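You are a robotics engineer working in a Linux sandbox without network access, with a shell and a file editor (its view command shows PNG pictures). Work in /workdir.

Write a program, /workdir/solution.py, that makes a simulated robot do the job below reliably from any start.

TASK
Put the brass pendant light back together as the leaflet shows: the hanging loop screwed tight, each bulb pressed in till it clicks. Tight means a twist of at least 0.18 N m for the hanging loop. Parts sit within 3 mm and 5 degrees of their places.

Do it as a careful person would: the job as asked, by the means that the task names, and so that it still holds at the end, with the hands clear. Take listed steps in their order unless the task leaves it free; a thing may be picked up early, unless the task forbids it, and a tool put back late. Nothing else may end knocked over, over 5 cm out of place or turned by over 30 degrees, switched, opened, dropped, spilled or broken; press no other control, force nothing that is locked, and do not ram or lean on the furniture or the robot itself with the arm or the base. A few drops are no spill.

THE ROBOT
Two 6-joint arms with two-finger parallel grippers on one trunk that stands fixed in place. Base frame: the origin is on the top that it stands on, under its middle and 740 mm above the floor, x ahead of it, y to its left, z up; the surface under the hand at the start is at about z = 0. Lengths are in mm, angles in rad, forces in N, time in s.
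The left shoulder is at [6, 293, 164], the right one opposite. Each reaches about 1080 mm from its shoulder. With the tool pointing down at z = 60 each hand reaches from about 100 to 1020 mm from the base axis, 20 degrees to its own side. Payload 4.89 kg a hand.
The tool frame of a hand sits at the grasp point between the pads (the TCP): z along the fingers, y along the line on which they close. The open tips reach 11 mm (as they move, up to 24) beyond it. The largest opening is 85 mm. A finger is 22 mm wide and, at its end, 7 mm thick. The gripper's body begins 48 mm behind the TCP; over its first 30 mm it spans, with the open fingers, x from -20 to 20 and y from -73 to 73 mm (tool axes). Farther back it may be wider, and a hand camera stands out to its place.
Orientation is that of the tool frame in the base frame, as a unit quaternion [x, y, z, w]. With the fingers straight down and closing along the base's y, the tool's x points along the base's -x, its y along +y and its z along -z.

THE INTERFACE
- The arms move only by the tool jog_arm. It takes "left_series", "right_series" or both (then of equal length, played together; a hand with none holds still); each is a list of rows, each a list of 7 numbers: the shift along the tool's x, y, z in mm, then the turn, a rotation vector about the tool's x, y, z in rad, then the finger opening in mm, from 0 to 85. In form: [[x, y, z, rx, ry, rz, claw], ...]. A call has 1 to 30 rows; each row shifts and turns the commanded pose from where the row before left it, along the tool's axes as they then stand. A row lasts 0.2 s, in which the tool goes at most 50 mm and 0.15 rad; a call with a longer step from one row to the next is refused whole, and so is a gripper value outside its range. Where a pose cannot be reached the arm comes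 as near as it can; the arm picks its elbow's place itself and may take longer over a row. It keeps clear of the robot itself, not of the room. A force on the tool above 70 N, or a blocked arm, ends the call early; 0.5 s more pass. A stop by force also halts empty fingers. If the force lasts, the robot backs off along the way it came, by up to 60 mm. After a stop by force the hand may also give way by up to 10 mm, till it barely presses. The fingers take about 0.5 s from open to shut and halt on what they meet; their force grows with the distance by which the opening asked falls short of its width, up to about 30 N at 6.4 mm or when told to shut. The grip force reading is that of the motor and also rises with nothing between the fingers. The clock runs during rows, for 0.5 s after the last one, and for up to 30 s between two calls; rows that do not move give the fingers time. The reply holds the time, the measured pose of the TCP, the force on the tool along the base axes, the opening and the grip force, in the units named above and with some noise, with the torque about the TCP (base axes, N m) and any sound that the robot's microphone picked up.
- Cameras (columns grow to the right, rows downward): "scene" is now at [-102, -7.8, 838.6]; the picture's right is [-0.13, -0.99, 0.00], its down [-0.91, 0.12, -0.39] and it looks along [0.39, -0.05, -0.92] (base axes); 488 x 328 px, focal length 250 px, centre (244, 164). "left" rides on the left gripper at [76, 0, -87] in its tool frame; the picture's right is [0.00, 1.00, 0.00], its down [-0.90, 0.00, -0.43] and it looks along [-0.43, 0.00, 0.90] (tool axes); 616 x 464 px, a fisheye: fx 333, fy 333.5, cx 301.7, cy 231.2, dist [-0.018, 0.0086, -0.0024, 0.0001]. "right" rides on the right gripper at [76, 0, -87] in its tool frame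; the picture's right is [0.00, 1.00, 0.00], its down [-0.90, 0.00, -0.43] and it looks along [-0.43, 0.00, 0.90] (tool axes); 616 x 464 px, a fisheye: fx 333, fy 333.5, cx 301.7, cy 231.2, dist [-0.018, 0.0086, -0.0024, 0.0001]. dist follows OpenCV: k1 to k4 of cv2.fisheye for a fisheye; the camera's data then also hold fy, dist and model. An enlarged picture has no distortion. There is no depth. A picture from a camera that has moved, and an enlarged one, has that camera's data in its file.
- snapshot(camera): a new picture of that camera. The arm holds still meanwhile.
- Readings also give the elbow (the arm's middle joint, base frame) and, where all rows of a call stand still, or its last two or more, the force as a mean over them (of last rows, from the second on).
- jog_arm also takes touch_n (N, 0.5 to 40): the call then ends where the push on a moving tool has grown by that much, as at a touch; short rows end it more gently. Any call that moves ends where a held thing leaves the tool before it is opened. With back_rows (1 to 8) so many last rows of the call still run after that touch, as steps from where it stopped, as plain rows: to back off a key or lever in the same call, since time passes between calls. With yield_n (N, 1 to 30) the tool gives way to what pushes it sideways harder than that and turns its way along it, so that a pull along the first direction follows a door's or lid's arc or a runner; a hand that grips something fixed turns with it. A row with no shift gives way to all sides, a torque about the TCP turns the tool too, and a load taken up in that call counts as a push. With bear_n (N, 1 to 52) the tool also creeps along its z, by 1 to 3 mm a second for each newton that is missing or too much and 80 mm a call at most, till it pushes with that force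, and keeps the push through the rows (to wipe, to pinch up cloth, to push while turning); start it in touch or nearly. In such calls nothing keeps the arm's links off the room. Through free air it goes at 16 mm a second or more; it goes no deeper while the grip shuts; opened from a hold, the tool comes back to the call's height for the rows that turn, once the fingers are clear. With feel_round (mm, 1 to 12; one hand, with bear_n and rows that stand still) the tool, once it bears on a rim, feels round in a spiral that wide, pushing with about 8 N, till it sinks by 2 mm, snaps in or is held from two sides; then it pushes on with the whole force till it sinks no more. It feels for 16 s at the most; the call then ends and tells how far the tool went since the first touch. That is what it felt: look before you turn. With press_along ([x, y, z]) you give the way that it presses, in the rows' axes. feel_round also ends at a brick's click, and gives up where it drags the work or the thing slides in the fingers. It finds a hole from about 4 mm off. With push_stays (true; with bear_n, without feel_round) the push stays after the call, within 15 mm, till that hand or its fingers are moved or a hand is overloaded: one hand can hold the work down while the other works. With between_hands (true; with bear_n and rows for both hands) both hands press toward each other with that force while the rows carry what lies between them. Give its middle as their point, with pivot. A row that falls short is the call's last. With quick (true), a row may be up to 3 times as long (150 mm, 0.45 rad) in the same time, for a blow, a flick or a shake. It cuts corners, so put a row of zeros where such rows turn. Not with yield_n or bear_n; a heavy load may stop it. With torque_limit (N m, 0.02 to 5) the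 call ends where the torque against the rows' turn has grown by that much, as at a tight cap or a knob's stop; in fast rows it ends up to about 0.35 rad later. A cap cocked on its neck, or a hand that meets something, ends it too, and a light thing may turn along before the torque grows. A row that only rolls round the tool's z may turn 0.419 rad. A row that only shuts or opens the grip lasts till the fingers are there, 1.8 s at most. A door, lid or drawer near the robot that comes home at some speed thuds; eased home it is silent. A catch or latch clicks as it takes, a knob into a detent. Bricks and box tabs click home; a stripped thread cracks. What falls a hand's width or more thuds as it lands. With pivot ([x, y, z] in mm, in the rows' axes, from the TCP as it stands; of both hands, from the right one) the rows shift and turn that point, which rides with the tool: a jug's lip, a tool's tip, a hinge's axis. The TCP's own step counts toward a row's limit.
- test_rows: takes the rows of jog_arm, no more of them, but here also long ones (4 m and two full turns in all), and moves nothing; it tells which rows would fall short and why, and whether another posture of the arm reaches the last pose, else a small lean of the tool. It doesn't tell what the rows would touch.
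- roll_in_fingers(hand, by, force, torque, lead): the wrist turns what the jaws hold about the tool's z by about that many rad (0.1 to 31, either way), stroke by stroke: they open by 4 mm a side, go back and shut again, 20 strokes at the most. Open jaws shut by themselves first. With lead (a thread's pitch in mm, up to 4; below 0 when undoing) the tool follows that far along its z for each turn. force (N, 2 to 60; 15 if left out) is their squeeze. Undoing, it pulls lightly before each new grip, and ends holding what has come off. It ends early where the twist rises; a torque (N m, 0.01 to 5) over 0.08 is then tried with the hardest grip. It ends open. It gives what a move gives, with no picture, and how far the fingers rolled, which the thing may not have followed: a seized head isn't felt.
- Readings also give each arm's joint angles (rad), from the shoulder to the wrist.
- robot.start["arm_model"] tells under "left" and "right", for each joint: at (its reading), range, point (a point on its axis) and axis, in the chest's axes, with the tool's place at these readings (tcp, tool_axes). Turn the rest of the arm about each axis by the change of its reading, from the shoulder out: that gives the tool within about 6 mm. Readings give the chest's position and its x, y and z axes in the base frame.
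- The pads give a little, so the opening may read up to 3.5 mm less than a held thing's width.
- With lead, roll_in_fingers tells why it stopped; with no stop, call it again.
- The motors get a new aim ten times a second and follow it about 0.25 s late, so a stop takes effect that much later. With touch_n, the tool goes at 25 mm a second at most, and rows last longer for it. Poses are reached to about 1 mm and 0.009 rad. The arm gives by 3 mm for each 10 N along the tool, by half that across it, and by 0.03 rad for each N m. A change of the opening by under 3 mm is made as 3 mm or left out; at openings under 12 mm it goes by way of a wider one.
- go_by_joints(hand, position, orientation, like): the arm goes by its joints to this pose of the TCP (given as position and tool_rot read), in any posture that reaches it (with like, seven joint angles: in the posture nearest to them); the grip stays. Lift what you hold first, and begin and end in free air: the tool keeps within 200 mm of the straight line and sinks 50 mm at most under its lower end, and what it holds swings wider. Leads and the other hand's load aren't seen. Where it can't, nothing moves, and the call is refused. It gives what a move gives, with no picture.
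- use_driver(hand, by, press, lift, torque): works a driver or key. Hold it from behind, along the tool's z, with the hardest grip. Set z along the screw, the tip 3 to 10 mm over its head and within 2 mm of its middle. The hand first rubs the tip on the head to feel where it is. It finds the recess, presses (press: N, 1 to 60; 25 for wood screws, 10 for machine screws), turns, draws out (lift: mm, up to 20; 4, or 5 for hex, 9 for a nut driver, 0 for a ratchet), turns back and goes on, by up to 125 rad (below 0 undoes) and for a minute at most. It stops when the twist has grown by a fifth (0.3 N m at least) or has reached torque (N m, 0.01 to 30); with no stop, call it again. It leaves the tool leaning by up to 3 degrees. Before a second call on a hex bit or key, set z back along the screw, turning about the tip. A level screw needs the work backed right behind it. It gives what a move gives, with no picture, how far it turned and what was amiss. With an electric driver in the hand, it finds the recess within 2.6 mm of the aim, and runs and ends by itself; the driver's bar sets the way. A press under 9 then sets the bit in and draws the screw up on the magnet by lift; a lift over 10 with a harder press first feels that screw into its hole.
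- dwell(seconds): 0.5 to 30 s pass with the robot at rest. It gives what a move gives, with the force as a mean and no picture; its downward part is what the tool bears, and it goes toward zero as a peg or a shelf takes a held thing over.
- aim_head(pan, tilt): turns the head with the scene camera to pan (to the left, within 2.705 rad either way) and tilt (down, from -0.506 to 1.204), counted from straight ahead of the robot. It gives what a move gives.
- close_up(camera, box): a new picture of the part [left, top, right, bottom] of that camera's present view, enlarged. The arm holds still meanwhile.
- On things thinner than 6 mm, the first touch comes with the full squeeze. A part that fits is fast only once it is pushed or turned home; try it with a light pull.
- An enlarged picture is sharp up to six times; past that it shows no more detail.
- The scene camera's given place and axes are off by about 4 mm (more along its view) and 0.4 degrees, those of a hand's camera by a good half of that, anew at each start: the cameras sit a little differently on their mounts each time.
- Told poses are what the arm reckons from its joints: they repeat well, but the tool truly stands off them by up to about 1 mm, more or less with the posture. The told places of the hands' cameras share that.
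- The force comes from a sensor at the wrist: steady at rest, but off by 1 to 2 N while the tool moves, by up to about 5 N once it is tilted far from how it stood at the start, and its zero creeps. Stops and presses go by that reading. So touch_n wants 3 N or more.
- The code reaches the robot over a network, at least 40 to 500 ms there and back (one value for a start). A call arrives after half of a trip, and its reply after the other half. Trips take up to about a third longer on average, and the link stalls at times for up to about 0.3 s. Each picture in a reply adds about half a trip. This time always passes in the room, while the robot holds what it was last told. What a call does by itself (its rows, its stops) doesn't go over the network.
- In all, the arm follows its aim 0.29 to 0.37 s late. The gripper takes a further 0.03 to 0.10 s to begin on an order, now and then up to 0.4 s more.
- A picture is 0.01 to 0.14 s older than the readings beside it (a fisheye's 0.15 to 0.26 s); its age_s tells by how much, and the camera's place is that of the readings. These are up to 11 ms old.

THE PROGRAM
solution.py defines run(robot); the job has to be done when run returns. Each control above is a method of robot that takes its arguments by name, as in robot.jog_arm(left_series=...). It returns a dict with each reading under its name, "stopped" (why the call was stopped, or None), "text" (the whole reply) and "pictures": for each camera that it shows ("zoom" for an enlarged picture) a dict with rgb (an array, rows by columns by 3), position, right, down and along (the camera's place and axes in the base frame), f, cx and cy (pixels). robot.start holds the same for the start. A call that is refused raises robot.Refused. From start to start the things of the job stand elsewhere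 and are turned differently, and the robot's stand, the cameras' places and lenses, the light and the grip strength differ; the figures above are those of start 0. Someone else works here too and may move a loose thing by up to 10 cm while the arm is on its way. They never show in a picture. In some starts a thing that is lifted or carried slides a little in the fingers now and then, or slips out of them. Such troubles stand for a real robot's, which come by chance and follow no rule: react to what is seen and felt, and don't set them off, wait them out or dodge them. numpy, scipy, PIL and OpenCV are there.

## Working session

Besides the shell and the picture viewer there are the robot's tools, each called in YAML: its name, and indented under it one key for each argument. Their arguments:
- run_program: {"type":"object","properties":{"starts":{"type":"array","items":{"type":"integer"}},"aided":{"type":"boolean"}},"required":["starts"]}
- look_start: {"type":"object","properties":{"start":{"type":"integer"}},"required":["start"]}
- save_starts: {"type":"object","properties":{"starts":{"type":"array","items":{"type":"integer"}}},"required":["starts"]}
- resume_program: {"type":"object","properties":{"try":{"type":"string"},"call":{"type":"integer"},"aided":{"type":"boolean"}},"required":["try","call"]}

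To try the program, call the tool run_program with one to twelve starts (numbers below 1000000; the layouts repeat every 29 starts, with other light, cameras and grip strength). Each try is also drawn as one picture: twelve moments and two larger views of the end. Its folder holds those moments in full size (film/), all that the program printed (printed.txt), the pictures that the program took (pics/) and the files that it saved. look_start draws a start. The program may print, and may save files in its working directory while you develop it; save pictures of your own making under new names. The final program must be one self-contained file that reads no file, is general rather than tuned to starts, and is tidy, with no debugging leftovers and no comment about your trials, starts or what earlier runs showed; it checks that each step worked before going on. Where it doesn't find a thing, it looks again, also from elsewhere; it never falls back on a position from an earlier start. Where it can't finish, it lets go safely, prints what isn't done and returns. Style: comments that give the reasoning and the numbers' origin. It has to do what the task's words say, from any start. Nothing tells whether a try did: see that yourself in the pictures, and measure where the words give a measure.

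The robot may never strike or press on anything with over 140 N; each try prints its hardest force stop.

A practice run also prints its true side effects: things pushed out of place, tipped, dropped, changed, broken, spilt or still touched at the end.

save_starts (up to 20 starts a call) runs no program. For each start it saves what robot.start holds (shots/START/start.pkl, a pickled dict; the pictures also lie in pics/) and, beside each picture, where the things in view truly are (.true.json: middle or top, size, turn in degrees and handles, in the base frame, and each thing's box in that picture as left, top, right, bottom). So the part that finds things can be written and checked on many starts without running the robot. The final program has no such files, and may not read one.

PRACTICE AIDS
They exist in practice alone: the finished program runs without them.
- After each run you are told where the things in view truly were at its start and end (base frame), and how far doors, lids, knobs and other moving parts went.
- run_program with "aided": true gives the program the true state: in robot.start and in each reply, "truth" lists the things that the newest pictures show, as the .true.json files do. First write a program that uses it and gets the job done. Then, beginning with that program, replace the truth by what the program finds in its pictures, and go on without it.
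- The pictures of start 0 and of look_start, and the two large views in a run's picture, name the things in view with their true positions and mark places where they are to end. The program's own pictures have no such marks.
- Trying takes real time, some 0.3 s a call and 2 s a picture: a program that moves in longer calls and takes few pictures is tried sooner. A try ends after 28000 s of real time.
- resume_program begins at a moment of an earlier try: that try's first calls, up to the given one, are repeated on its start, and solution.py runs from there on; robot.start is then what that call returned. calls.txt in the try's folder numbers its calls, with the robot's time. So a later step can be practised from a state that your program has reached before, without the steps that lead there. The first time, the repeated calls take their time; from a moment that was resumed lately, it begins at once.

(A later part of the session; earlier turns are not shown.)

run_program:
  starts: [23,9,3,8]
  aided: true

```text
start 23: the program ran to its end; ended at 430 s after 195 calls; force stops 0; side effects: none; picture: runs/019_start23/film.png
truly, at the start (base frame, mm): amber glass dish middle [203.0, 12.0, 7.0], turned -32.0 degrees; candle sleeve middle [459.0, 47.0, 22.0], turned 81.0 degrees; frosted glass shade middle [346.0, -246.0, 50.0], turned 151.0 degrees; amber glass dish middle [113.0, 278.0, 7.0], turned -106.0 degrees; candle sleeve middle [139.0, 125.0, 22.0], turned -145.0 degrees; frosted glass shade middle [366.0, -86.0, 50.0], turned 75.0 degrees; amber glass dish middle [312.0, 428.0, 7.0], turned -31.0 degrees; candle sleeve middle [242.0, 454.0, 22.0], turned -164.0 degrees; frosted glass shade middle [553.0, -138.0, 50.0], turned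 -128.0 degrees; blue glass column middle [280.0, 201.0, 35.0], turned 130.0 degrees; brass collar middle [288.0, 105.0, 10.0], turned -167.0 degrees; candle bulb middle [482.0, -337.0, 10.0], turned 44.0 degrees; candle bulb middle [93.0, -263.0, 10.0], turned -32.0 degrees; candle bulb middle [371.0, -338.0, 10.0], turned 37.0 degrees; hanging loop middle [11.0, -133.0, 9.0], turned 79.0 degrees; leaflet middle [560.0, 304.0, 133.0], turned -88.0 degrees
truly, at the end (base frame, mm): amber glass dish middle [405.0, 20.0, 73.0], turned -32.0 degrees; candle sleeve middle [459.0, 47.0, 22.0], turned 81.0 degrees; frosted glass shade middle [346.0, -246.0, 50.0], turned 151.0 degrees; amber glass dish middle [113.0, 278.0, 7.0], turned -106.0 degrees; candle sleeve middle [139.0, 125.0, 22.0], turned -145.0 degrees; frosted glass shade middle [366.0, -86.0, 50.0], turned 75.0 degrees; amber glass dish middle [312.0, 428.0, 7.0], turned -31.0 degrees; candle sleeve middle [242.0, 454.0, 22.0], turned -164.0 degrees; frosted glass shade middle [553.0, -138.0, 50.0], turned -128.0 degrees; blue glass column middle [300.0, 20.0, 97.0], turned 100.0 degrees; brass collar middle [300.0, 20.0, 142.0], turned 89.0 degrees; candle bulb middle [482.0, -337.0, 10.0], turned 44.0 degrees; candle bulb middle [93.0, -263.0, 10.0], turned -32.0 degrees; candle bulb middle [371.0, -338.0, 10.0], turned 37.0 degrees; hanging loop middle [300.0, 20.0, 176.0], turned -55.0 degrees; leaflet middle [560.0, 304.0, 133.0], turned -88.0 degrees
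Trying again: the left hand cannot reach a pose.
Trying again: the hand cannot get to the amber glass dish in this way.
Trying again: the hand cannot get to the amber glass dish in this way.
Trying again: the hand cannot get to the amber glass dish in this way.
Trying again: the hand cannot get to the amber glass dish in this way.
Trying again: the left hand cannot reach a pose.
Trying again: the hand cannot get to the amber glass dish in this way.
Trying again: the hand cannot get to the amber glass dish in this way.
Stopped: the hand cannot get to the amber glass dish in this way.

start 9: the program ran to its end; ended at 725 s after 335 calls; force stops 0; side effects: none; picture: runs/019_start9/film.png
truly, at the start (base frame, mm): amber glass dish middle [305.0, 274.0, 7.0], turned 113.0 degrees; candle sleeve middle [109.0, 105.0, 22.0], turned -97.0 degrees; frosted glass shade middle [324.0, -373.0, 50.0], turned 162.0 degrees; amber glass dish middle [201.0, 16.0, 7.0], turned 45.0 degrees; candle sleeve middle [35.0, 310.0, 22.0], turned -49.0 degrees; frosted glass shade middle [414.0, -305.0, 50.0], turned -5.0 degrees; amber glass dish middle [280.0, 389.0, 7.0], turned 47.0 degrees; candle sleeve middle [357.0, 135.0, 22.0], turned 28.0 degrees; frosted glass shade middle [497.0, -89.0, 50.0], turned 61.0 degrees; blue glass column middle [381.0, 66.0, 35.0], turned -72.0 degrees; brass collar middle [391.0, 244.0, 10.0], turned 118.0 degrees; candle bulb middle [213.0, -104.0, 10.0], turned 0.0 degrees; candle bulb middle [464.0, -211.0, 10.0], turned -24.0 degrees; candle bulb middle [529.0, -324.0, 10.0], turned -49.0 degrees; hanging loop middle [345.0, -164.0, 9.0], turned 6.0 degrees; leaflet middle [562.0, 300.0, 133.0], turned -99.0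 degrees
truly, at the end (base frame, mm): amber glass dish middle [248.0, -120.0, 73.0], turned 53.0 degrees; candle sleeve middle [248.0, 61.0, 93.0], turned -82.0 degrees; frosted glass shade middle [324.0, -373.0, 50.0], turned 162.0 degrees; amber glass dish middle [248.0, 61.0, 73.0], turned 0.0 degrees; candle sleeve middle [35.0, 310.0, 22.0], turned -49.0 degrees; frosted glass shade middle [414.0, -305.0, 50.0], turned -5.0 degrees; amber glass dish middle [406.0, -30.0, 73.0], turned -27.0 degrees; candle sleeve middle [248.0, -121.0, 93.0], turned -1.0 degrees; frosted glass shade middle [497.0, -89.0, 50.0], turned 61.0 degrees; blue glass column middle [300.0, -30.0, 97.0], turned -87.0 degrees; brass collar middle [301.0, -30.0, 142.0], turned 104.0 degrees; candle bulb middle [213.0, -104.0, 10.0], turned 0.0 degrees; candle bulb middle [464.0, -211.0, 10.0], turned -24.0 degrees; candle bulb middle [529.0, -324.0, 10.0], turned -49.0 degrees; hanging loop middle [300.0, -30.0, 176.0], turned -52.0 degrees; leaflet middle [562.0, 300.0, 133.0], turned -99.0 degrees
Trying again: the left hand cannot reach a pose.
Trying again: the left hand cannot reach a pose.
Trying again: the left hand cannot reach a pose.
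Trying again: the left hand cannot reach a pose.
Trying again: the left hand cannot reach a pose.
Trying again: the left hand cannot reach a pose.
Trying again: the left hand cannot reach a pose.
Trying again: the left hand cannot reach a pose.
Stopped: the left hand cannot reach a pose.

start 3: the program ran to its end; ended at 976 s after 479 calls; force stops 1, the hardest at 100 N; side effects: none; picture: runs/019_start3/film.png
truly, at the start (base frame, mm): amber glass dish middle [299.0, 422.0, 7.0], turned 152.0 degrees; candle sleeve middle [229.0, 291.0, 22.0], turned 32.0 degrees; frosted glass shade middle [415.0, 22.0, 50.0], turned -159.0 degrees; amber glass dish middle [169.0, 105.0, 7.0], turned -180.0 degrees; candle sleeve middle [344.0, 215.0, 22.0], turned -4.0 degrees; frosted glass shade middle [421.0, -80.0, 50.0], turned 109.0 degrees; amber glass dish middle [362.0, 287.0, 7.0], turned -60.0 degrees; candle sleeve middle [456.0, 438.0, 22.0], turned -147.0 degrees; frosted glass shade middle [333.0, -329.0, 50.0], turned 85.0 degrees; blue glass column middle [220.0, 11.0, 35.0], turned 117.0 degrees; brass collar middle [262.0, 226.0, 10.0], turned 130.0 degrees; candle bulb middle [139.0, -276.0, 10.0], turned -116.0 degrees; candle bulb middle [142.0, -130.0, 10.0], turned -130.0 degrees; candle bulb middle [487.0, -260.0, 10.0], turned -8.0 degrees; hanging loop middle [143.0, -75.0, 9.0], turned 64.0 degrees; leaflet middle [596.0, 404.0, 133.0], turned -89.0 degrees
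truly, at the end (base frame, mm): amber glass dish middle [248.0, -21.0, 73.0], turned 74.0 degrees; candle sleeve middle [247.0, -21.0, 93.0], turned 1.0 degrees; frosted glass shade middle [405.0, 69.0, 121.0], turned -130.0 degrees; amber glass dish middle [405.0, 70.0, 73.0], turned -180.0 degrees; candle sleeve middle [405.0, 70.0, 93.0], turned -19.0 degrees; frosted glass shade middle [248.0, 162.0, 121.0], turned 136.0 degrees; amber glass dish middle [248.0, 161.0, 73.0], turned -119.0 degrees; candle sleeve middle [248.0, 161.0, 93.0], turned 153.0 degrees; frosted glass shade middle [249.0, -20.0, 121.0], turned 145.0 degrees; blue glass column middle [300.0, 70.0, 97.0], turned 128.0 degrees; brass collar middle [301.0, 70.0, 142.0], turned 160.0 degrees; candle bulb middle [247.0, -21.0, 131.0], turned -139.0 degrees; candle bulb middle [248.0, 161.0, 131.0], turned 41.0 degrees; candle bulb middle [405.0, 70.0, 131.0], turned 12.0 degrees; hanging loop middle [300.0, 70.0, 176.0], turned -49.0 degrees; leaflet middle [596.0, 404.0, 133.0], turned -89.0 degrees
Trying again: the blue glass column slipped out of the fingers.
Trying again: the right hand was stopped in row 12 (right hand): the force on the tool passed its limit at 100 N (the readings are from after the stop); the commanded pose is now the measured one.

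start 8: the program ran to its end; ended at 852 s after 430 calls; force stops 0; side effects: none; picture: runs/019_start8/film.png
truly, at the start (base frame, mm): amber glass dish middle [193.0, 161.0, 7.0], turned 25.0 degrees; candle sleeve middle [345.0, 176.0, 22.0], turned 163.0 degrees; frosted glass shade middle [562.0, -136.0, 50.0], turned -37.0 degrees; amber glass dish middle [187.0, 279.0, 7.0], turned -125.0 degrees; candle sleeve middle [392.0, 138.0, 22.0], turned 164.0 degrees; frosted glass shade middle [480.0, 34.0, 50.0], turned 14.0 degrees; amber glass dish middle [288.0, 513.0, 7.0], turned -77.0 degrees; candle sleeve middle [428.0, 346.0, 22.0], turned 72.0 degrees; frosted glass shade middle [338.0, -197.0, 50.0], turned -57.0 degrees; blue glass column middle [397.0, -19.0, 35.0], turned 0.0 degrees; brass collar middle [376.0, 280.0, 10.0], turned 61.0 degrees; candle bulb middle [475.0, -211.0, 10.0], turned -81.0 degrees; candle bulb middle [158.0, -251.0, 10.0], turned 90.0 degrees; candle bulb middle [375.0, -97.0, 10.0], turned 85.0 degrees; hanging loop middle [540.0, -282.0, 9.0], turned -104.0 degrees; leaflet middle [599.0, 370.0, 133.0], turned -90.0 degrees
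truly, at the end (base frame, mm): amber glass dish middle [406.0, 70.0, 73.0], turned 146.0 degrees; candle sleeve middle [405.0, 70.0, 93.0], turned 149.0 degrees; frosted glass shade middle [248.0, 160.0, 121.0], turned 10.0 degrees; amber glass dish middle [247.0, -21.0, 73.0], turned -125.0 degrees; candle sleeve middle [248.0, 161.0, 93.0], turned -166.0 degrees; frosted glass shade middle [406.0, 70.0, 121.0], turned 44.0 degrees; amber glass dish middle [248.0, 161.0, 73.0], turned -166.0 degrees; candle sleeve middle [248.0, -21.0, 93.0], turned 22.0 degrees; frosted glass shade middle [246.0, -21.0, 121.0], turned -27.0 degrees; blue glass column middle [300.0, 70.0, 97.0], turned 14.0 degrees; brass collar middle [300.0, 70.0, 142.0], turned 15.0 degrees; candle bulb middle [248.0, 161.0, 131.0], turned -117.0 degrees; candle bulb middle [248.0, -21.0, 131.0], turned -32.0 degrees; candle bulb middle [405.0, 70.0, 131.0], turned 15.0 degrees; hanging loop middle [300.0, 70.0, 176.0], turned 127.0 degrees; leaflet middle [599.0, 370.0, 133.0], turned -90.0 degrees
Trying again: the brass collar does not go down onto its seat.
Trying again: the hand cannot get to the candle bulb in this way.
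```

```bash
cd /workdir/runs; cut -c1-210 019_start8/log.txt
```

```text
   0    0.0 SURVEY
  22   24.0   lamp [298.1  69.9   0. ] 0.0 missing [] rack [ 227.8 -184.6    0. ] leaflet [499.2 390.8   0. ] (16s) ['column[395. -18.]', 'dish[192. 160.]', 'dish[186. 278.]', 'dish[286. 514.]', 'shade[478.  34
  25   43.6    peg [405.2  70.1   0. ] moved [2.1 0.2 0. ] 0.69
  28   46.0    peg [247.7 160.9   0. ] moved [2.1 0.1 0. ] 0.65
  31   48.6    peg [247.4 -20.9   0. ] moved [1.8 0.1 0. ] 0.68
  34   50.8    peg [300.  70.   0.] moved [1.9 0.1 0. ] 0.49
  39   59.6    peg [404.6  70.4   0. ] moved [1.5 0.5 0. ] 0.61
  42   62.2    peg [247.1 161.3   0. ] moved [1.5 0.4 0. ] 0.57
  45   64.8    peg [247.1 -20.5   0. ] moved [1.6 0.5 0. ] 0.61
  48   67.1    peg [299.5  70.5   0. ] moved [1.5 0.6 0. ] 0.52
  48   67.1 STEP column
  48   67.1   plan column at [394.9 -18.2  35. ] left fit lean 0 tilt 0 w 26 gap 7.1 merit 23.0 (2s)
  52   72.0    rest column [397.3 -18.8  35. ] moved [ 2.3 -0.7  0. ] yaw 0 (0) share 0.80 reach 7 true-est [-0.3 -0.2 -0. ] tilt 0 yaw 0.0
  52   72.0    rest bulb [375.6 -96.6   9.6] moved [3.6 0.5 0. ] yaw -95 (1) share 0.66 reach 5 true-est [-0.6 -0.4  0.4] tilt 90 yaw 85.0
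  55   79.3       jog_ l {'touch_n': 5.0} at [397.9 -18.9  77.9] F [0.  0.2 1.1] w 40.5 |  []
  56   79.3    rest column [397.2 -18.8  35. ] moved [-0.1  0.   0. ] yaw 0 (0) share 0.74 reach 4 true-est [-0.2 -0.2 -0. ] tilt 0 yaw 0.0
  57   81.8   gripped w 26.0 (26.0) gap 7.1
  58   83.7       jog_ l {'touch_n': 12.0} at [397.4 -18.6 103.3] F [-0.1  0.3 -0.9] w 26.0 |  []
  62   87.5    held column moved [0.1 0.  5.8] lean -2.6 (-2.7) share 0.34 reach 4 true-est [ 2.  -1.  -7.2] tilt 1 yaw 14.0
  62   87.5    held column moved [-3.2  0.  15.6] lean -1.0 (-1.1) share 0.52 reach 12 true-est [-1.6  1.1  2.6] tilt 1 yaw 14.0
  65   89.8    held column moved [-0.1  0.  -0. ] lean -1.1 (-0.1) share 0.49 reach 4 true-est [-1.7  1.2  3. ] tilt 2 yaw 14.0
  65   89.8    held column moved [-0.2  0.  -0. ] lean -1.1 (-0.2) share 0.49 reach 12 true-est [-1.7  1.2  3. ] tilt 2 yaw 14.0
  66   92.1   lined up peg None yaw 330 gap 11.9 miss [-0.1  0. ]
  67   93.8       jog_ l {'touch_n': 12.0} at [299.4  70.9 249.7] F [0.2 0.2 0.4] w 26.0 | stopped in row 5 (left hand): TOUCH; the c []
  68  105.0       jog_ l {'bear_n': 10, 'feel_round': 5} at [300.7  69.8 169.9] F [ 0.3 -0.1 -1. ] w 26.0 |  ['the left tool went since the first touch: [1.3, -1.3, -79.9]']
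  69  107.1       jog_ l {'touch_n': 12.0} at [300.4  70.1 152.4] F [-0.3 -0.1 -0.7] w 26.0 |  []
  69  107.1   lowered to -3.3
  73  111.7    seat column 0.7 share 0.74 true-est [ 0.5 -0.5  0. ] tilt 0 yaw 14.0
  73  111.7 STEP collar
  73  111.7   plan collar at [373.4 280.   10. ] left fit lean 0 tilt 0 w 36 gap 7.1 merit 23.0 (0s)
  77  116.3    rest collar [375.9 280.2  10. ] moved [2.5 0.2 0. ] yaw 0 (0) share 0.73 reach 7 true-est [ 0.1 -0.2 -0. ] tilt 0 yaw 61.0
  80  125.0       jog_ l {'touch_n': 5.0} at [375.6 279.2  25.6] F [ 0.  -0.2  1. ] w 50.4 |  []
  81  125.0    rest collar [375.9 279.9  10. ] moved [ 0.  -0.3  0. ] yaw 0 (0) share 0.50 reach 4 true-est [ 0.1  0.1 -0. ] tilt 0 yaw 61.0
  82  127.3   gripped w 34.7 (36.0) gap 7.1
  83  129.3       jog_ l {'touch_n': 12.0} at [375.4 279.4  50.2] F [ 0.1 -0.3  0. ] w 34.7 |  []
  87  134.0    held collar moved [-0.  0. -0.] lean -0.0 (0.1) share 0.47 reach 4 true-est [ 0.3 -0.4 -0. ] tilt 0 yaw 16.0
  87  134.0    held collar moved [0.1 0.  0. ] lean 0.3 (0.4) share 0.48 reach 12 true-est [ 0.3 -0.4 -0. ] tilt 0 yaw 16.0
  88  136.2   lined up peg None yaw 315 gap 11.0 miss [ 0.2 -0.3]
  89  139.3       jog_ l {'touch_n': 12.0} at [299.8  70.3 161.6] F [ 0.3 -0.5  0.2] w 34.7 | stopped in row 12 (left hand): TOUCH; the  []
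  91  142.2       jog_ l {'touch_n': 12.0} at [299.9  70.4 161.3] F [ 0.  -0.4  0.5] w 34.7 | stopped in row 5 (left hand): TOUCH; the c []
  93  145.0       jog_ l {'touch_n': 12.0} at [300.2  70.3 161.3] F [ 0.1 -0.4  1.2] w 34.7 | stopped in row 5 (left hand): TOUCH; the c []
  95  147.8       jog_ l {'touch_n': 12.0} at [300.2  70.1 160.9] F [-0.3 -0.3  0.8] w 34.7 | stopped in row 5 (left hand): TOUCH; the c []
  97  150.8       jog_ l {'touch_n': 12.0} at [300.3  70.1 160.8] F [-0.2 -0.2  0.8] w 34.7 | stopped in row 5 (left hand): TOUCH; the c []
  99  153.7       jog_ l {'touch_n': 12.0} at [300.3  70.  160.6] F [-0.3 -0.2  0.9] w 34.7 | stopped in row 5 (left hand): TOUCH; the c []
 100  154.8 TROUBLE in lower : the brass collar does not go down onto its seat
 101  157.5       jog_ l {'touch_n': 24.0} at [299.2  70.7 206.6] F [-0.1  0.3 -0.1] w 34.7 |  []
 101  157.5 RECOVER
 101  157.5   put_down
 102  157.5    held collar moved [0.7 0.  2.6] lean 0.2 (0.3) share 0.48 reach 4 true-est [ 0.1 -0.9 -0.4] tilt 0 yaw 15.0
 102  157.5    held collar moved [1.  0.  2.2] lean 0.8 (0.8) share 0.49 reach 12 true-est [ 0.3 -1.1 -0.8] tilt 0 yaw 15.0
 105  168.3       jog_ l {'touch_n': 5.0} at [341.  300.9  28.8] F [-0.3  0.1  1.2] w 34.7 | stopped in row 30 (left hand): TOUCH; the  []
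 107  172.4   laid [340. 300.  10.] rise 1.57
 107  172.4 STEP collar
 107  172.4   plan collar at [340. 300.  10.] left fit lean 0 tilt 0 w 36 gap 7.1 merit 23.0 (0s)
 111  174.3    rest collar [340.9 301.1  10. ] moved [0.9 1.1 0. ] yaw 0 (0) share 0.74 reach 7 true-est [ 0.1 -0.1 -0. ] tilt 0 yaw 60.0
 114  182.9       jog_ l {'touch_n': 5.0} at [340.9 301.   25.3] F [-0.5 -0.1  0.9] w 50.4 |  []
 115  182.9    rest collar [341.  301.1  10. ] moved [0. 0. 0.] yaw 0 (0) share 0.48 reach 4 true-est [ 0.  -0.1 -0. ] tilt 0 yaw 60.0
 116  185.6   gripped w 34.7 (36.0) gap 7.1
 117  187.6       jog_ l {'touch_n': 12.0} at [341.1 300.8  51.4] F [-0.5  0.1  0.1] w 34.7 |  []
 121  192.6    held collar moved [0.2 0.  0.1] lean 0.4 (0.5) share 0.48 reach 4 true-est [ 0.1 -0.4  0.4] tilt 0 yaw 15.0
 121  192.6    held collar moved [0.1 0.  0.1] lean 0.1 (0.2) share 0.48 reach 12 true-est [ 0.1 -0.4  0.4] tilt 0 yaw 15.0
 122  194.8   lined up peg None yaw 315 gap 10.8 miss [-0.1  0.4]
 123  197.9       jog_ l {'touch_n': 12.0} at [299.7  70.9 157.4] F [-1.4  1.5  9. ] w 34.7 |  []
 123  197.9   lowered to -0.1
 127  202.5    seat collar 0.1 share 0.66 true-est [ 0.5 -0.5  0. ] tilt 0 yaw 15.0
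 127  202.5 STEP loop
 127  202.5   plan loop at [ 539.6 -281.8    9.6] right fit lean -77 tilt 30 w 26 gap 7.1 merit 19.2 (1s)
 133  211.1    rest loop [ 540.7 -282.4    9.6] moved [0.3 0.2 0. ] yaw 166 (-0) share 0.39 reach 7 true-est [-0.7  0.4 -0.6] tilt 107 yaw -104.0
 136  221.0       jog_ r {'touch_n': 5.0} at [ 545.3 -284.2   28.2] F [-0.1  0.1 -1.2] w 40.0 |  []
 137  221.0    rest loop [ 540.  -282.4    9.6] moved [-0.7 -0.1  0. ] yaw 166 (0) share 0.41 reach 4 true-est [ 0.   0.4 -0.6] tilt 107 yaw -104.0
 138  223.3   gripped w 25.5 (25.8) gap 7.1
 139  225.3       jog_ r {'touch_n': 12.0} at [ 545.5 -284.2   53.1] F [ 0.3  0.2 -2.4] w 25.5 |  []
 143  232.2    held loop moved [-0.4  0.  -0.6] lean -79.9 (-2.6) share 0.37 reach 4 true-est [-0.3 -0.4  0.5] tilt 0 yaw -44.0
 143  232.2    held loop moved [-0.   0.  -0.1] lean -78.1 (-0.8) share 0.36 reach 12 true-est [-0.4 -0.6  0.2] tilt 0 yaw -44.0
 145  235.6   lined up peg None yaw 45 gap 7.1 miss [-0.4  0.7]
 146  237.3       jog_ r {'touch_n': 12.0} at [311.5  81.8 171. ] F [2.  1.8 6.9] w 25.5 |  []
 146  237.3   lowered to -0.4
 150  241.9    seat loop -0.1 share 0.44 true-est [ 0.  -0.   0.8] tilt 0 yaw -45.0
 150  241.9 STEP loop
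 155  254.9       jog_ l {'touch_n': 5.0} at [299.8  70.8 185.6] F [-0.9  0.2  0.6] w 49.9 |  []
 157  319.8       roll l {'by': 16, 'force': 25, 'torque': 0.32, 'lead': 1.5} at [299.9  70.1 181.1] F [-0.4  0.4  0.8] w 38.9 |  ['fingers rolled: 16.005', 'strokes: 7']
 158  381.4       roll l {'by': 16, 'force': 25, 'torque': 0.32, 'lead': 1.5} at [299.5  71.2 178.3] F [-0.4  0.4  0.6] w 39.1 | the twist at the wrist rose to the torque asked for ['fingers rolled: 12.549', 's
 160  384.9 STEP dish
 160  384.9   plan dish at [191.6 160.4   7.1] left fit lean -0 tilt 0 w 59 gap 6.9 merit 21.8 (1s)
 164  390.1    rest dish [193.  161.    7.1] moved [1.3 0.6 0. ] yaw 0 (0) share 0.85 reach 7 true-est [ 0.   0.  -0.1] tilt 0 yaw 25.0
 167  399.4       jog_ l {'touch_n': 5.0} at [193.1 160.7  20.6] F [-0.5  0.   1. ] w 73.1 |  []
 168  399.4    rest dish [192.7 160.6   7.1] moved [-0.2 -0.4  0. ] yaw 0 (0) share 0.69 reach 4 true-est [ 0.3  0.4 -0.1] tilt 0 yaw 25.0
 169  401.8   gripped w 58.4 (58.8) gap 6.9
 170  403.7       jog_ l {'touch_n': 12.0} at [193.1 161.1  45.6] F [-0.3  0.1 -0.1] w 58.4 |  []
 174  411.0    held dish moved [-0.2  0.  -0.2] lean 0.4 (0.3) share 0.60 reach 4 true-est [ 0.1 -0.2  0. ] tilt 0 yaw 146.0
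 174  411.0    held dish moved [-0.2  0.  -0.2] lean 0.3 (0.3) share 0.60 reach 12 true-est [ 0.1 -0.2  0. ] tilt 0 yaw 146.0
 175  413.3   lined up peg 0 yaw 330 gap 17.8 miss [0.5 0. ]
 176  417.5       jog_ l {'touch_n': 12.0} at [404.9  70.2  86.6] F [-2.8  1.4  8.6] w 58.4 |  []
 176  417.5   lowered to 0.1
 180  422.0    seat dish 0.5 share 0.46 true-est [ 0.4 -0.4 -0.1] tilt 0 yaw 146.0
 180  422.0 STEP dish
 180  422.0   plan dish at [286.3 513.7   7.1] left fit lean -15 tilt 15 w 59 gap 6.9 merit 22.0 (1s)
 184  429.0    rest dish [287.7 513.1   7.1] moved [ 1.4 -0.6  0. ] yaw 0 (0) share 0.86 reach 7 true-est [ 0.3 -0.1 -0.1] tilt 0 yaw -77.0
 187  437.8       jog_ l {'touch_n': 5.0} at [288.8 515.4  21.2] F [-0.4 -0.3 -0.2] w 73.1 |  []
 188  437.8    rest dish [288.  513.3   7.1] moved [0.3 0.2 0. ] yaw 0 (0) share 0.63 reach 4 true-est [ 0.  -0.3 -0.1] tilt 0 yaw -77.0
 189  440.2   gripped w 58.0 (58.8) gap 6.9
 190  442.1       jog_ l {'touch_n': 12.0} at [289.  515.3  46.5] F [-0.5  0.1 -0.7] w 58.0 |  []
 194  448.0    held dish moved [-0.1 -0.  -0.1] lean -14.4 (0.5) share 0.56 reach 4 true-est [ 0.5 -0.4  0.2] tilt 0 yaw -166.0
 194  448.0    held dish moved [-0.   0.  -0.1] lean -14.4 (0.6) share 0.56 reach 12 true-est [ 0.5 -0.4  0.2] tilt 0 yaw -166.0
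 195  450.2   lined up peg 1 yaw 330 gap 18.0 miss [ 0.3 -0.1]
 196  454.4       jog_ l {'touch_n': 12.0} at [249.7 159.8  87.3] F [-2.2  1.5 11. ] w 58.0 |  []
 196  454.4   lowered to -0.0
 200  459.4    seat dish 1.9 share 0.35 true-est [ 0.9 -0.3 -0.1] tilt 0 yaw -166.0
 200  459.4 STEP dish
 200  459.4   plan dish at [186.3 278.1   7.1] left fit lean -15 tilt 15 w 59 gap 6.9 merit 21.9 (0s)
 204  463.3    rest dish [187.1 278.9   7.1] moved [0.8 0.8 0. ] yaw 0 (0) share 0.85 reach 7 true-est [-0.1  0.1 -0.1] tilt 0 yaw -125.0
 207  472.1       jog_ l {'touch_n': 5.0} at [188.9 277.1  21.5] F [-0.7  0.1  1.1] w 73.1 |  []
 208  472.1    rest dish [187.3 278.7   7.1] moved [ 0.2 -0.2  0. ] yaw 0 (0) share 0.72 reach 4 true-est [-0.3  0.3 -0.1] tilt 0 yaw -125.0
 209  474.4   gripped w 58.9 (58.8) gap 6.9
 210  476.4       jog_ l {'touch_n': 12.0} at [188.3 277.3  46.4] F [-0.7  0.3 -0.3] w 58.9 |  []
 214  481.9    held dish moved [-0.   0.  -0.1] lean -14.1 (1.0) share 0.55 reach 4 true-est [-0.1  0.1  0.9] tilt 0 yaw -125.0
 214  481.9    held dish moved [-0.   0.  -0.1] lean -14.1 (0.9) share 0.56 reach 12 true-est [-0.1  0.1  0.9] tilt 0 yaw -125.0
 215  484.2   lined up peg 2 yaw 315 gap 18.0 miss [0.1 0.2]
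 216  488.4       jog_ l {'touch_n': 12.0} at [248.8 -21.8  87.3] F [-1.9  1.5  8.5] w 58.9 |  []
 216  488.4   lowered to -0.3
 220  493.0    seat dish -0.9 share 0.56 true-est [-0.1  0.5 -0.1] tilt 0 yaw -125.0
 220  493.0 STEP sleeve
 220  493.0   plan sleeve at [342.7 176.   22.3] left fit lean 0 tilt 0 w 24 gap 7.1 merit 21.9 (1s)
 224  499.3    rest sleeve [345.3 176.6  22.3] moved [2.6 0.6 0. ] yaw 0 (0) share 0.84 reach 7 true-est [-0.3 -0.6 -0.3] tilt 0 yaw 163.0
 224  499.3    rest sleeve [392.  138.8  22.3] moved [2.  0.9 0. ] yaw 0 (0) share 0.76 reach 5 true-est [-0.  -0.8 -0.3] tilt 0 yaw 164.0
 227  507.8       jog_ l {'touch_n': 5.0} at [345.5 176.6  48.7] F [-0.6  0.4  1. ] w 38.4 |  []
 228  507.8    rest sleeve [345.1 176.5  22.3] moved [-0.2 -0.1  0. ] yaw 0 (0) share 0.57 reach 4 true-est [-0.1 -0.5 -0.3] tilt 0 yaw 163.0
 229  510.4   gripped w 23.9 (24.4) gap 7.1
 230  512.4       jog_ l {'touch_n': 12.0} at [345.4 176.9  73.7] F [-0.5  0.2  0. ] w 23.9 |  []
 234  516.0    held sleeve moved [-0.8  0.   0.1] lean -1.0 (-1.0) share 0.41 reach 4 true-est [-0.3  0.5  0.1] tilt 0 yaw 149.0
 234  516.0    held sleeve moved [-0.6  0.  10.4] lean 7.4 (7.4) share 0.43 reach 12 true-est [-2.9  2.  10.5] tilt 0 yaw 149.0
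 236  519.3   lined up peg 0 yaw 330 gap 7.9 miss [-0.3 -0.3]
 237  523.2       jog_ l {'touch_n': 12.0} at [404.8  69.9 119.6] F [1.2 0.2 7.7] w 23.9 |  []
 237  523.2   lowered to 0.3
 241  527.8    seat sleeve 0.2 share 0.72 true-est [ 0.4 -0.4  0.3] tilt 0 yaw 149.0
 241  527.8 STEP sleeve
 241  527.8   plan sleeve at [392.  138.8  22.3] left fit lean 0 tilt 0 w 24 gap 7.1 merit 21.8 (1s)
 245  532.1    rest sleeve [392.  138.2  22.3] moved [-0.  -0.5  0. ] yaw 0 (0) share 0.84 reach 7 true-est [ 0.  -0.2 -0.3] tilt 0 yaw 164.0
 248  540.3       jog_ l {'touch_n': 5.0} at [391.8 138.4  48.3] F [-0.5  0.4  0.8] w 38.0 |  []
 249  540.3    rest sleeve [391.9 138.4  22.3] moved [-0.1  0.1  0. ] yaw 0 (0) share 0.54 reach 4 true-est [ 0.1 -0.4 -0.3] tilt 0 yaw 164.0
 250  542.8   gripped w 23.9 (24.4) gap 7.1
 251  544.7       jog_ l {'touch_n': 12.0} at [392.  138.5  73.3] F [-0.3  0.4  0.4] w 23.9 |  []
 255  548.5    held sleeve moved [0.3 0.  0.4] lean 0.5 (0.6) share 0.42 reach 4 true-est [-0.4  0.2  0.3] tilt 0 yaw -166.0
 255  548.5    held sleeve moved [0.3 0.  0.5] lean 0.6 (0.7) share 0.42 reach 12 true-est [-0.4  0.2  0.3] tilt 0 yaw -166.0
 257  551.8   lined up peg 1 yaw 330 gap 7.9 miss [ 0.2 -0.2]
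 258  555.7       jog_ l {'touch_n': 12.0} at [247.5 161.3 119.4] F [-1.7  1.2  8.5] w 23.9 |  []
 258  555.7   lowered to -0.0
 262  560.3    seat sleeve 1.9 share 0.41 true-est [ 0.9 -0.3  0.3] tilt 0 yaw -166.0
 262  560.3 STEP sleeve
 262  560.3   plan sleeve at [424.  347.3  22.3] left fit lean 0 tilt 0 w 24 gap 7.1 merit 21.9 (0s)
 266  564.7    rest sleeve [427.4 346.3  22.3] moved [ 3.4 -1.1  0. ] yaw 0 (0) share 0.81 reach 7 true-est [ 0.6 -0.3 -0.3] tilt 0 yaw 72.0
 269  572.6       jog_ l {'touch_n': 5.0} at [427.8 346.2  49.1] F [-0.3  0.6  0.8] w 39.1 |  []
 270  572.6    rest sleeve [427.7 346.3  22.3] moved [0.3 0.  0. ] yaw 0 (0) share 0.55 reach 4 true-est [ 0.3 -0.3 -0.3] tilt 0 yaw 72.0
 271  574.7   gripped w 24.4 (24.4) gap 7.1
 272  576.7       jog_ l {'touch_n': 12.0} at [427.5 346.   73.6] F [-0.7  0.3  0.1] w 24.4 |  []
 276  582.8    held sleeve moved [-0.5  0.   1.2] lean 1.4 (1.4) share 0.41 reach 4 true-est [-0.7  0.5  1.8] tilt 0 yaw 22.0
 276  582.8    held sleeve moved [-0.4  0.  11.9] lean 9.5 (9.5) share 0.45 reach 12 true-est [-2.9  2.7 12.8] tilt 0 yaw 22.0
 277  585.0   lined up peg 2 yaw 315 gap 7.9 miss [ 0.1 -0.2]
 278  588.9       jog_ l {'touch_n': 12.0} at [247.  -20.  120.3] F [ 2.2 -0.5  5.8] w 23.9 |  []
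 278  588.9   lowered to -0.7
 282  593.5    seat sleeve 0.4 share 0.41 true-est [ 0.9 -0.5  0.3] tilt 0 yaw 22.0
 282  593.5 STEP bulb
 282  593.5   plan bulb at [ 472.  -210.9    9.6] right fit lean 75 tilt 15 w 19 gap 6.9 merit 20.3 (5s)
 288  609.0    rest bulb [ 473.9 -210.9    9.6] moved [-0.1  0.   0. ] yaw 100 (1) share 0.75 reach 7 true-est [ 1.1 -0.1  0.4] tilt 90 yaw -81.0
 291  617.7       jog_ r {'touch_n': 5.0} at [ 472.7 -204.    26.6] F [ 0.4  0.1 -0.4] w 33.1 |  []
 292  617.7    rest bulb [ 474.4 -210.6    9.6] moved [0.5 0.2 0. ] yaw 99 (-0) share 0.71 reach 4 true-est [ 0.6 -0.4  0.4] tilt 90 yaw -81.0
 293  619.8   gripped w 18.9 (19.1) gap 6.9
 294  621.7       jog_ r {'touch_n': 12.0} at [ 472.4 -204.2   51.8] F [ 0.4  0.2 -1.3] w 18.9 |  []
 298  628.8    held bulb moved [-0.2  0.  -0.2] lean 74.8 (0.1) share 0.50 reach 4 true-est [ 0.2 -0.  -0.1] tilt 0 yaw -117.0
 298  628.8    held bulb moved [-0.2  0.  -0.2] lean 74.7 (0.0) share 0.50 reach 12 true-est [ 0.2 -0.  -0.1] tilt 0 yaw -117.0
 300  632.1   lined up peg 1 yaw 60 gap 7.0 miss [0.5 0.4]
 301  634.2       jog_ r {'touch_n': 12.0} at [239.1 146.2 138.8] F [0.1 1.  9.6] w 18.9 |  []
 301  634.2   lowered to 1.9
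 303  636.8       jog_ r {} at [239.  146.3 137.7] F [-0.1  2.1 15. ] w 18.9 |  ['heard: snap']
 307  641.6    seat bulb 0.5 share 0.67 true-est [0.3 0.1 0.7] tilt 0 yaw -117.0
 307  641.6 STEP bulb
 307  641.6   plan bulb at [375.6 -96.6   9.6] right fit lean -90 tilt 17 w 19 gap 6.5 merit 16.7 (3s)
 311  651.1    rest bulb [374.3 -97.    9.6] moved [-0.1  0.4  0. ] yaw -95 (-0) share 0.75 reach 7 true-est [0.7 0.  0.4] tilt 90 yaw 85.0
 314  660.6       jog_ r {'touch_n': 5.0} at [ 379.6 -100.8   30.2] F [ 1.1 -0.1 -0.1] w 33.1 |  []
 315  660.6    rest bulb [374.6 -96.8   9.6] moved [0.2 0.2 0. ] yaw -94 (0) share 0.60 reach 4 true-est [ 0.4 -0.2  0.4] tilt 90 yaw 85.0
 316  662.8   gripped w 18.9 (19.1) gap 6.5
 317  664.7       jog_ r {'touch_n': 12.0} at [ 379.5 -101.1   55.7] F [ 0.6  0.6 -0.7] w 18.9 |  []
 321  670.6    held bulb moved [-0.3  0.  -0. ] lean -89.6 (0.5) share 0.47 reach 4 true-est [ 0.5 -0.1  0.9] tilt 0 yaw 15.0
 321  670.6    held bulb moved [-0.3  0.  -0.1] lean -89.8 (0.2) share 0.47 reach 12 true-est [ 0.5 -0.1  0.9] tilt 0 yaw 15.0
 323  673.8   lined up peg 0 yaw 0 gap 8.2 miss [-0.4 -0.3]
 324  676.2       jog_ r {'touch_n': 12.0} at [425.8  69.8 135.4] F [1.5 2.1 0.8] w 18.9 | stopped in row 7 (right hand): TOUCH; the  []
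 324  676.2   lowered to 1.3
 328  681.5       jog_ r {} at [426.   70.1 133.9] F [ 3.   3.3 15.5] w 18.9 |  ['heard: snap']
 332  686.5    seat bulb 0.4 share 0.63 true-est [-0.2 -0.1  0.7] tilt 0 yaw 15.0
 332  686.5 STEP bulb
 332  686.5   plan bulb at [ 154.9 -251.9    9.6] right fit lean -90 tilt 17 w 19 gap 6.9 merit 14.6 (1s)
 336  692.5    rest bulb [ 157.2 -250.7    9.6] moved [0.3 0.  0. ] yaw -90 (0) share 0.74 reach 7 true-est [ 0.8 -0.3  0.4] tilt 90 yaw 90.0
 337  692.5    test_rows right hand would fall short: row 4, 5, 6, 7, 8, 9, 10 (row 4: the arm would meet the robot's body; short by 13.0 mm and 0.0 rad; another posture of the arm reaches the last pose)
 337  692.5    no travel right [ 176.9 -254.   138. ]
 337  692.5 TROUBLE in reach : the hand cannot get to the candle bulb in this way
 337  692.5 RECOVER
 337  692.5 STEP bulb
 337  692.5   plan bulb at [ 157.2 -250.7    9.6] right fit lean -105 tilt 15 w 19 gap 6.9 merit 13.8 (0s)
 341  695.7    rest bulb [ 157.3 -250.5    9.6] moved [0.9 1.7 0. ] yaw -90 (0) share 0.76 reach 7 true-est [ 0.7 -0.5  0.4] tilt 90 yaw 90.0
 344  704.3       jog_ r {'touch_n': 5.0} at [ 157.  -250.7   26.1] F [ 0.1  0.2 -0.5] w 32.9 |  []
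 345  704.3    rest bulb [ 157.4 -250.5    9.6] moved [0. 0. 0.] yaw -90 (-0) share 0.64 reach 4 true-est [ 0.6 -0.5  0.4] tilt 90 yaw 90.0
 346  706.4   gripped w 18.9 (19.1) gap 6.9
 347  708.3       jog_ r {'touch_n': 12.0} at [ 157.  -250.5   51.4] F [ 0.2  0.2 -1.2] w 18.9 |  []
 351  715.0    held bulb moved [-0.3  0.   0.9] lean -103.1 (2.1) share 0.42 reach 4 true-est [ 0.3 -0.3 -0. ] tilt 0 yaw -32.0
 351  715.0    held bulb moved [-0.3  0.   0.9] lean -103.1 (2.1) share 0.42 reach 12 true-est [ 0.3 -0.3  0. ] tilt 0 yaw -32.0
 352  717.0   lined up peg 2 yaw 330 gap 3.3 miss [ 0.3 -0.1]
 353  719.2       jog_ r {'touch_n': 12.0} at [261.4 -29.4 132.3] F [1.  3.  1.5] w 18.9 | stopped in row 7 (right hand): TOUCH; the  []
 353  719.2   lowered to 1.1
 356  723.2       jog_ r {} at [261.3 -29.4 131. ] F [ 3.3  6.7 15.3] w 18.9 |  ['heard: snap']
 360  728.2    seat bulb -1.0 share 0.36 true-est [ 0.6 -0.1  0.7] tilt 0 yaw -32.0
 360  728.2 STEP shade
 360  728.2   plan shade at [478.2  33.8  49.9] left fit lean 0 tilt 0 w 58 gap 6.8 merit 22.9 (1s)
 366  739.2    rest shade [479.9  34.1  49.9] moved [1.7 0.4 0. ] yaw 0 (0) share 0.56 reach 7 true-est [ 0.1 -0.1  0.1] tilt 0 yaw 14.0
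 369  746.8       jog_ l {'touch_n': 5.0} at [480.1  35.   67.6] F [-0.2  0.4  1.2] w 72.5 |  []
 370  746.8    rest shade [479.7  34.5  49.9] moved [-0.2  0.3  0. ] yaw 0 (0) share 0.52 reach 4 true-est [ 0.3 -0.5  0.1] tilt 0 yaw 14.0
 371  749.2   gripped w 56.4 (57.7) gap 6.8
 372  751.1       jog_ l {'touch_n': 12.0} at [480.   34.6  92.8] F [-0.3  0.3 -0.2] w 56.4 |  []
 376  755.3    held shade moved [-0.2  0.  -0.3] lean 0.3 (0.3) share 0.47 reach 4 true-est [ 0.  -0.8  0.3] tilt 0 yaw 44.0
 376  755.3    held shade moved [-0.2  0.  -0.3] lean 0.3 (0.3) share 0.46 reach 12 true-est [ 0.1 -0.8  0.3] tilt 0 yaw 44.0
 377  757.4   lined up peg 0 yaw 330 gap 22.5 miss [-0.3  0.2]
 378  763.4       jog_ l {'touch_n': 12.0} at [405.3  70.  139.1] F [-1.8  1.1  8.7] w 56.4 |  []
 378  763.4   lowered to 0.6
 382  768.0    seat shade 2.3 share 0.36 true-est [ 1.4 -0.4  0.6] tilt 0 yaw 44.0
 382  768.0 STEP shade
 382  768.0   plan shade at [ 560.4 -136.    49.9] right fit lean 0 tilt 0 w 58 gap 6.8 merit 23.0 (1s)
 388  778.4    rest shade [ 561.5 -135.3   49.9] moved [1.1 0.7 0. ] yaw 0 (0) share 0.50 reach 7 true-est [ 0.5 -0.7  0.1] tilt 0 yaw -37.0
 391  785.3       jog_ r {'touch_n': 5.0} at [ 561.3 -135.    67.7] F [0.5 0.6 0.1] w 72.5 |  []
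 392  785.3    rest shade [ 561.5 -135.7   49.9] moved [-0.1 -0.3  0. ] yaw 0 (0) share 0.51 reach 4 true-est [ 0.5 -0.3  0.1] tilt 0 yaw -37.0
 393  787.4   gripped w 57.3 (57.7) gap 6.8
 394  789.9       jog_ r {'touch_n': 12.0} at [ 561.3 -134.8   92.9] F [ 1.  -0.5 -1.6] w 55.2 |  []
 398  795.6    held shade moved [ 2.9 -0.   6.8] lean 1.4 (1.5) share 0.27 reach 4 true-est [ 0.2  0.7 -6.5] tilt 0 yaw 10.0
 398  795.6    held shade moved [ 0.9  0.  13. ] lean -0.1 (0.0) share 0.62 reach 12 true-est [-0.1  0.2 -0.3] tilt 0 yaw 10.0
 401  798.1    held shade moved [-0.  0. -0.] lean -0.1 (0.0) share 0.59 reach 4 true-est [ 0.8 -0.  -0.5] tilt 0 yaw 10.0
 401  798.1    held shade moved [-0.1  0.  -0. ] lean -0.1 (0.0) share 0.59 reach 12 true-est [ 0.7 -0.1 -0.5] tilt 0 yaw 10.0
 402  800.2   lined up peg 1 yaw 60 gap 22.7 miss [0.  0.1]
 403  806.1       jog_ r {'touch_n': 12.0} at [248.2 161.2 152.5] F [-0.7 -1.   6.1] w 55.2 |  []
 403  806.1   lowered to 1.0
 407  810.7    seat shade 0.3 share 0.45 true-est [ 0.3 -0.9  0.6] tilt 0 yaw 10.0
 407  810.7 STEP shade
 407  810.7   plan shade at [ 337.8 -197.8   49.9] right fit lean 0 tilt 0 w 58 gap 6.8 merit 23.0 (0s)
 411  816.6    rest shade [ 338.5 -197.2   49.9] moved [0.7 0.5 0. ] yaw 0 (0) share 0.53 reach 7 true-est [-0.5  0.2  0.1] tilt 0 yaw -57.0
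 414  823.4       jog_ r {'touch_n': 5.0} at [ 338.6 -197.4   67.9] F [ 0.8  0.  -0.1] w 72.5 |  []
 415  823.4    rest shade [ 338.5 -196.9   49.9] moved [0.  0.3 0. ] yaw 0 (0) share 0.56 reach 4 true-est [-0.5 -0.1  0.1] tilt 0 yaw -57.0
 416  825.5   gripped w 56.8 (57.7) gap 6.8
 417  827.4       jog_ r {'touch_n': 12.0} at [ 338.2 -197.6   93.6] F [ 0.7  0.4 -1.5] w 56.8 |  []
 421  832.0    held shade moved [ 0.1  0.  -0. ] lean -0.0 (0.1) share 0.56 reach 4 true-est [ 0.4 -0.2  0.5] tilt 0 yaw -27.0
 421  832.0    held shade moved [ 0.2 -0.   0. ] lean 0.0 (0.1) share 0.56 reach 12 true-est [ 0.4 -0.2  0.5] tilt 0 yaw -27.0
 423  835.3   lined up peg 2 yaw 45 gap 22.2 miss [ 0.5 -0.3]
 424  841.2       jog_ r {'touch_n': 12.0} at [246.9 -20.3 138.9] F [-0.1 -1.3  8. ] w 56.8 |  []
 424  841.2   lowered to 0.6
 428  845.8    seat shade 0.2 share 0.47 true-est [-1.4 -0.1  0.6] tilt 0 yaw -27.0
 430  851.8 END cpu 109
```

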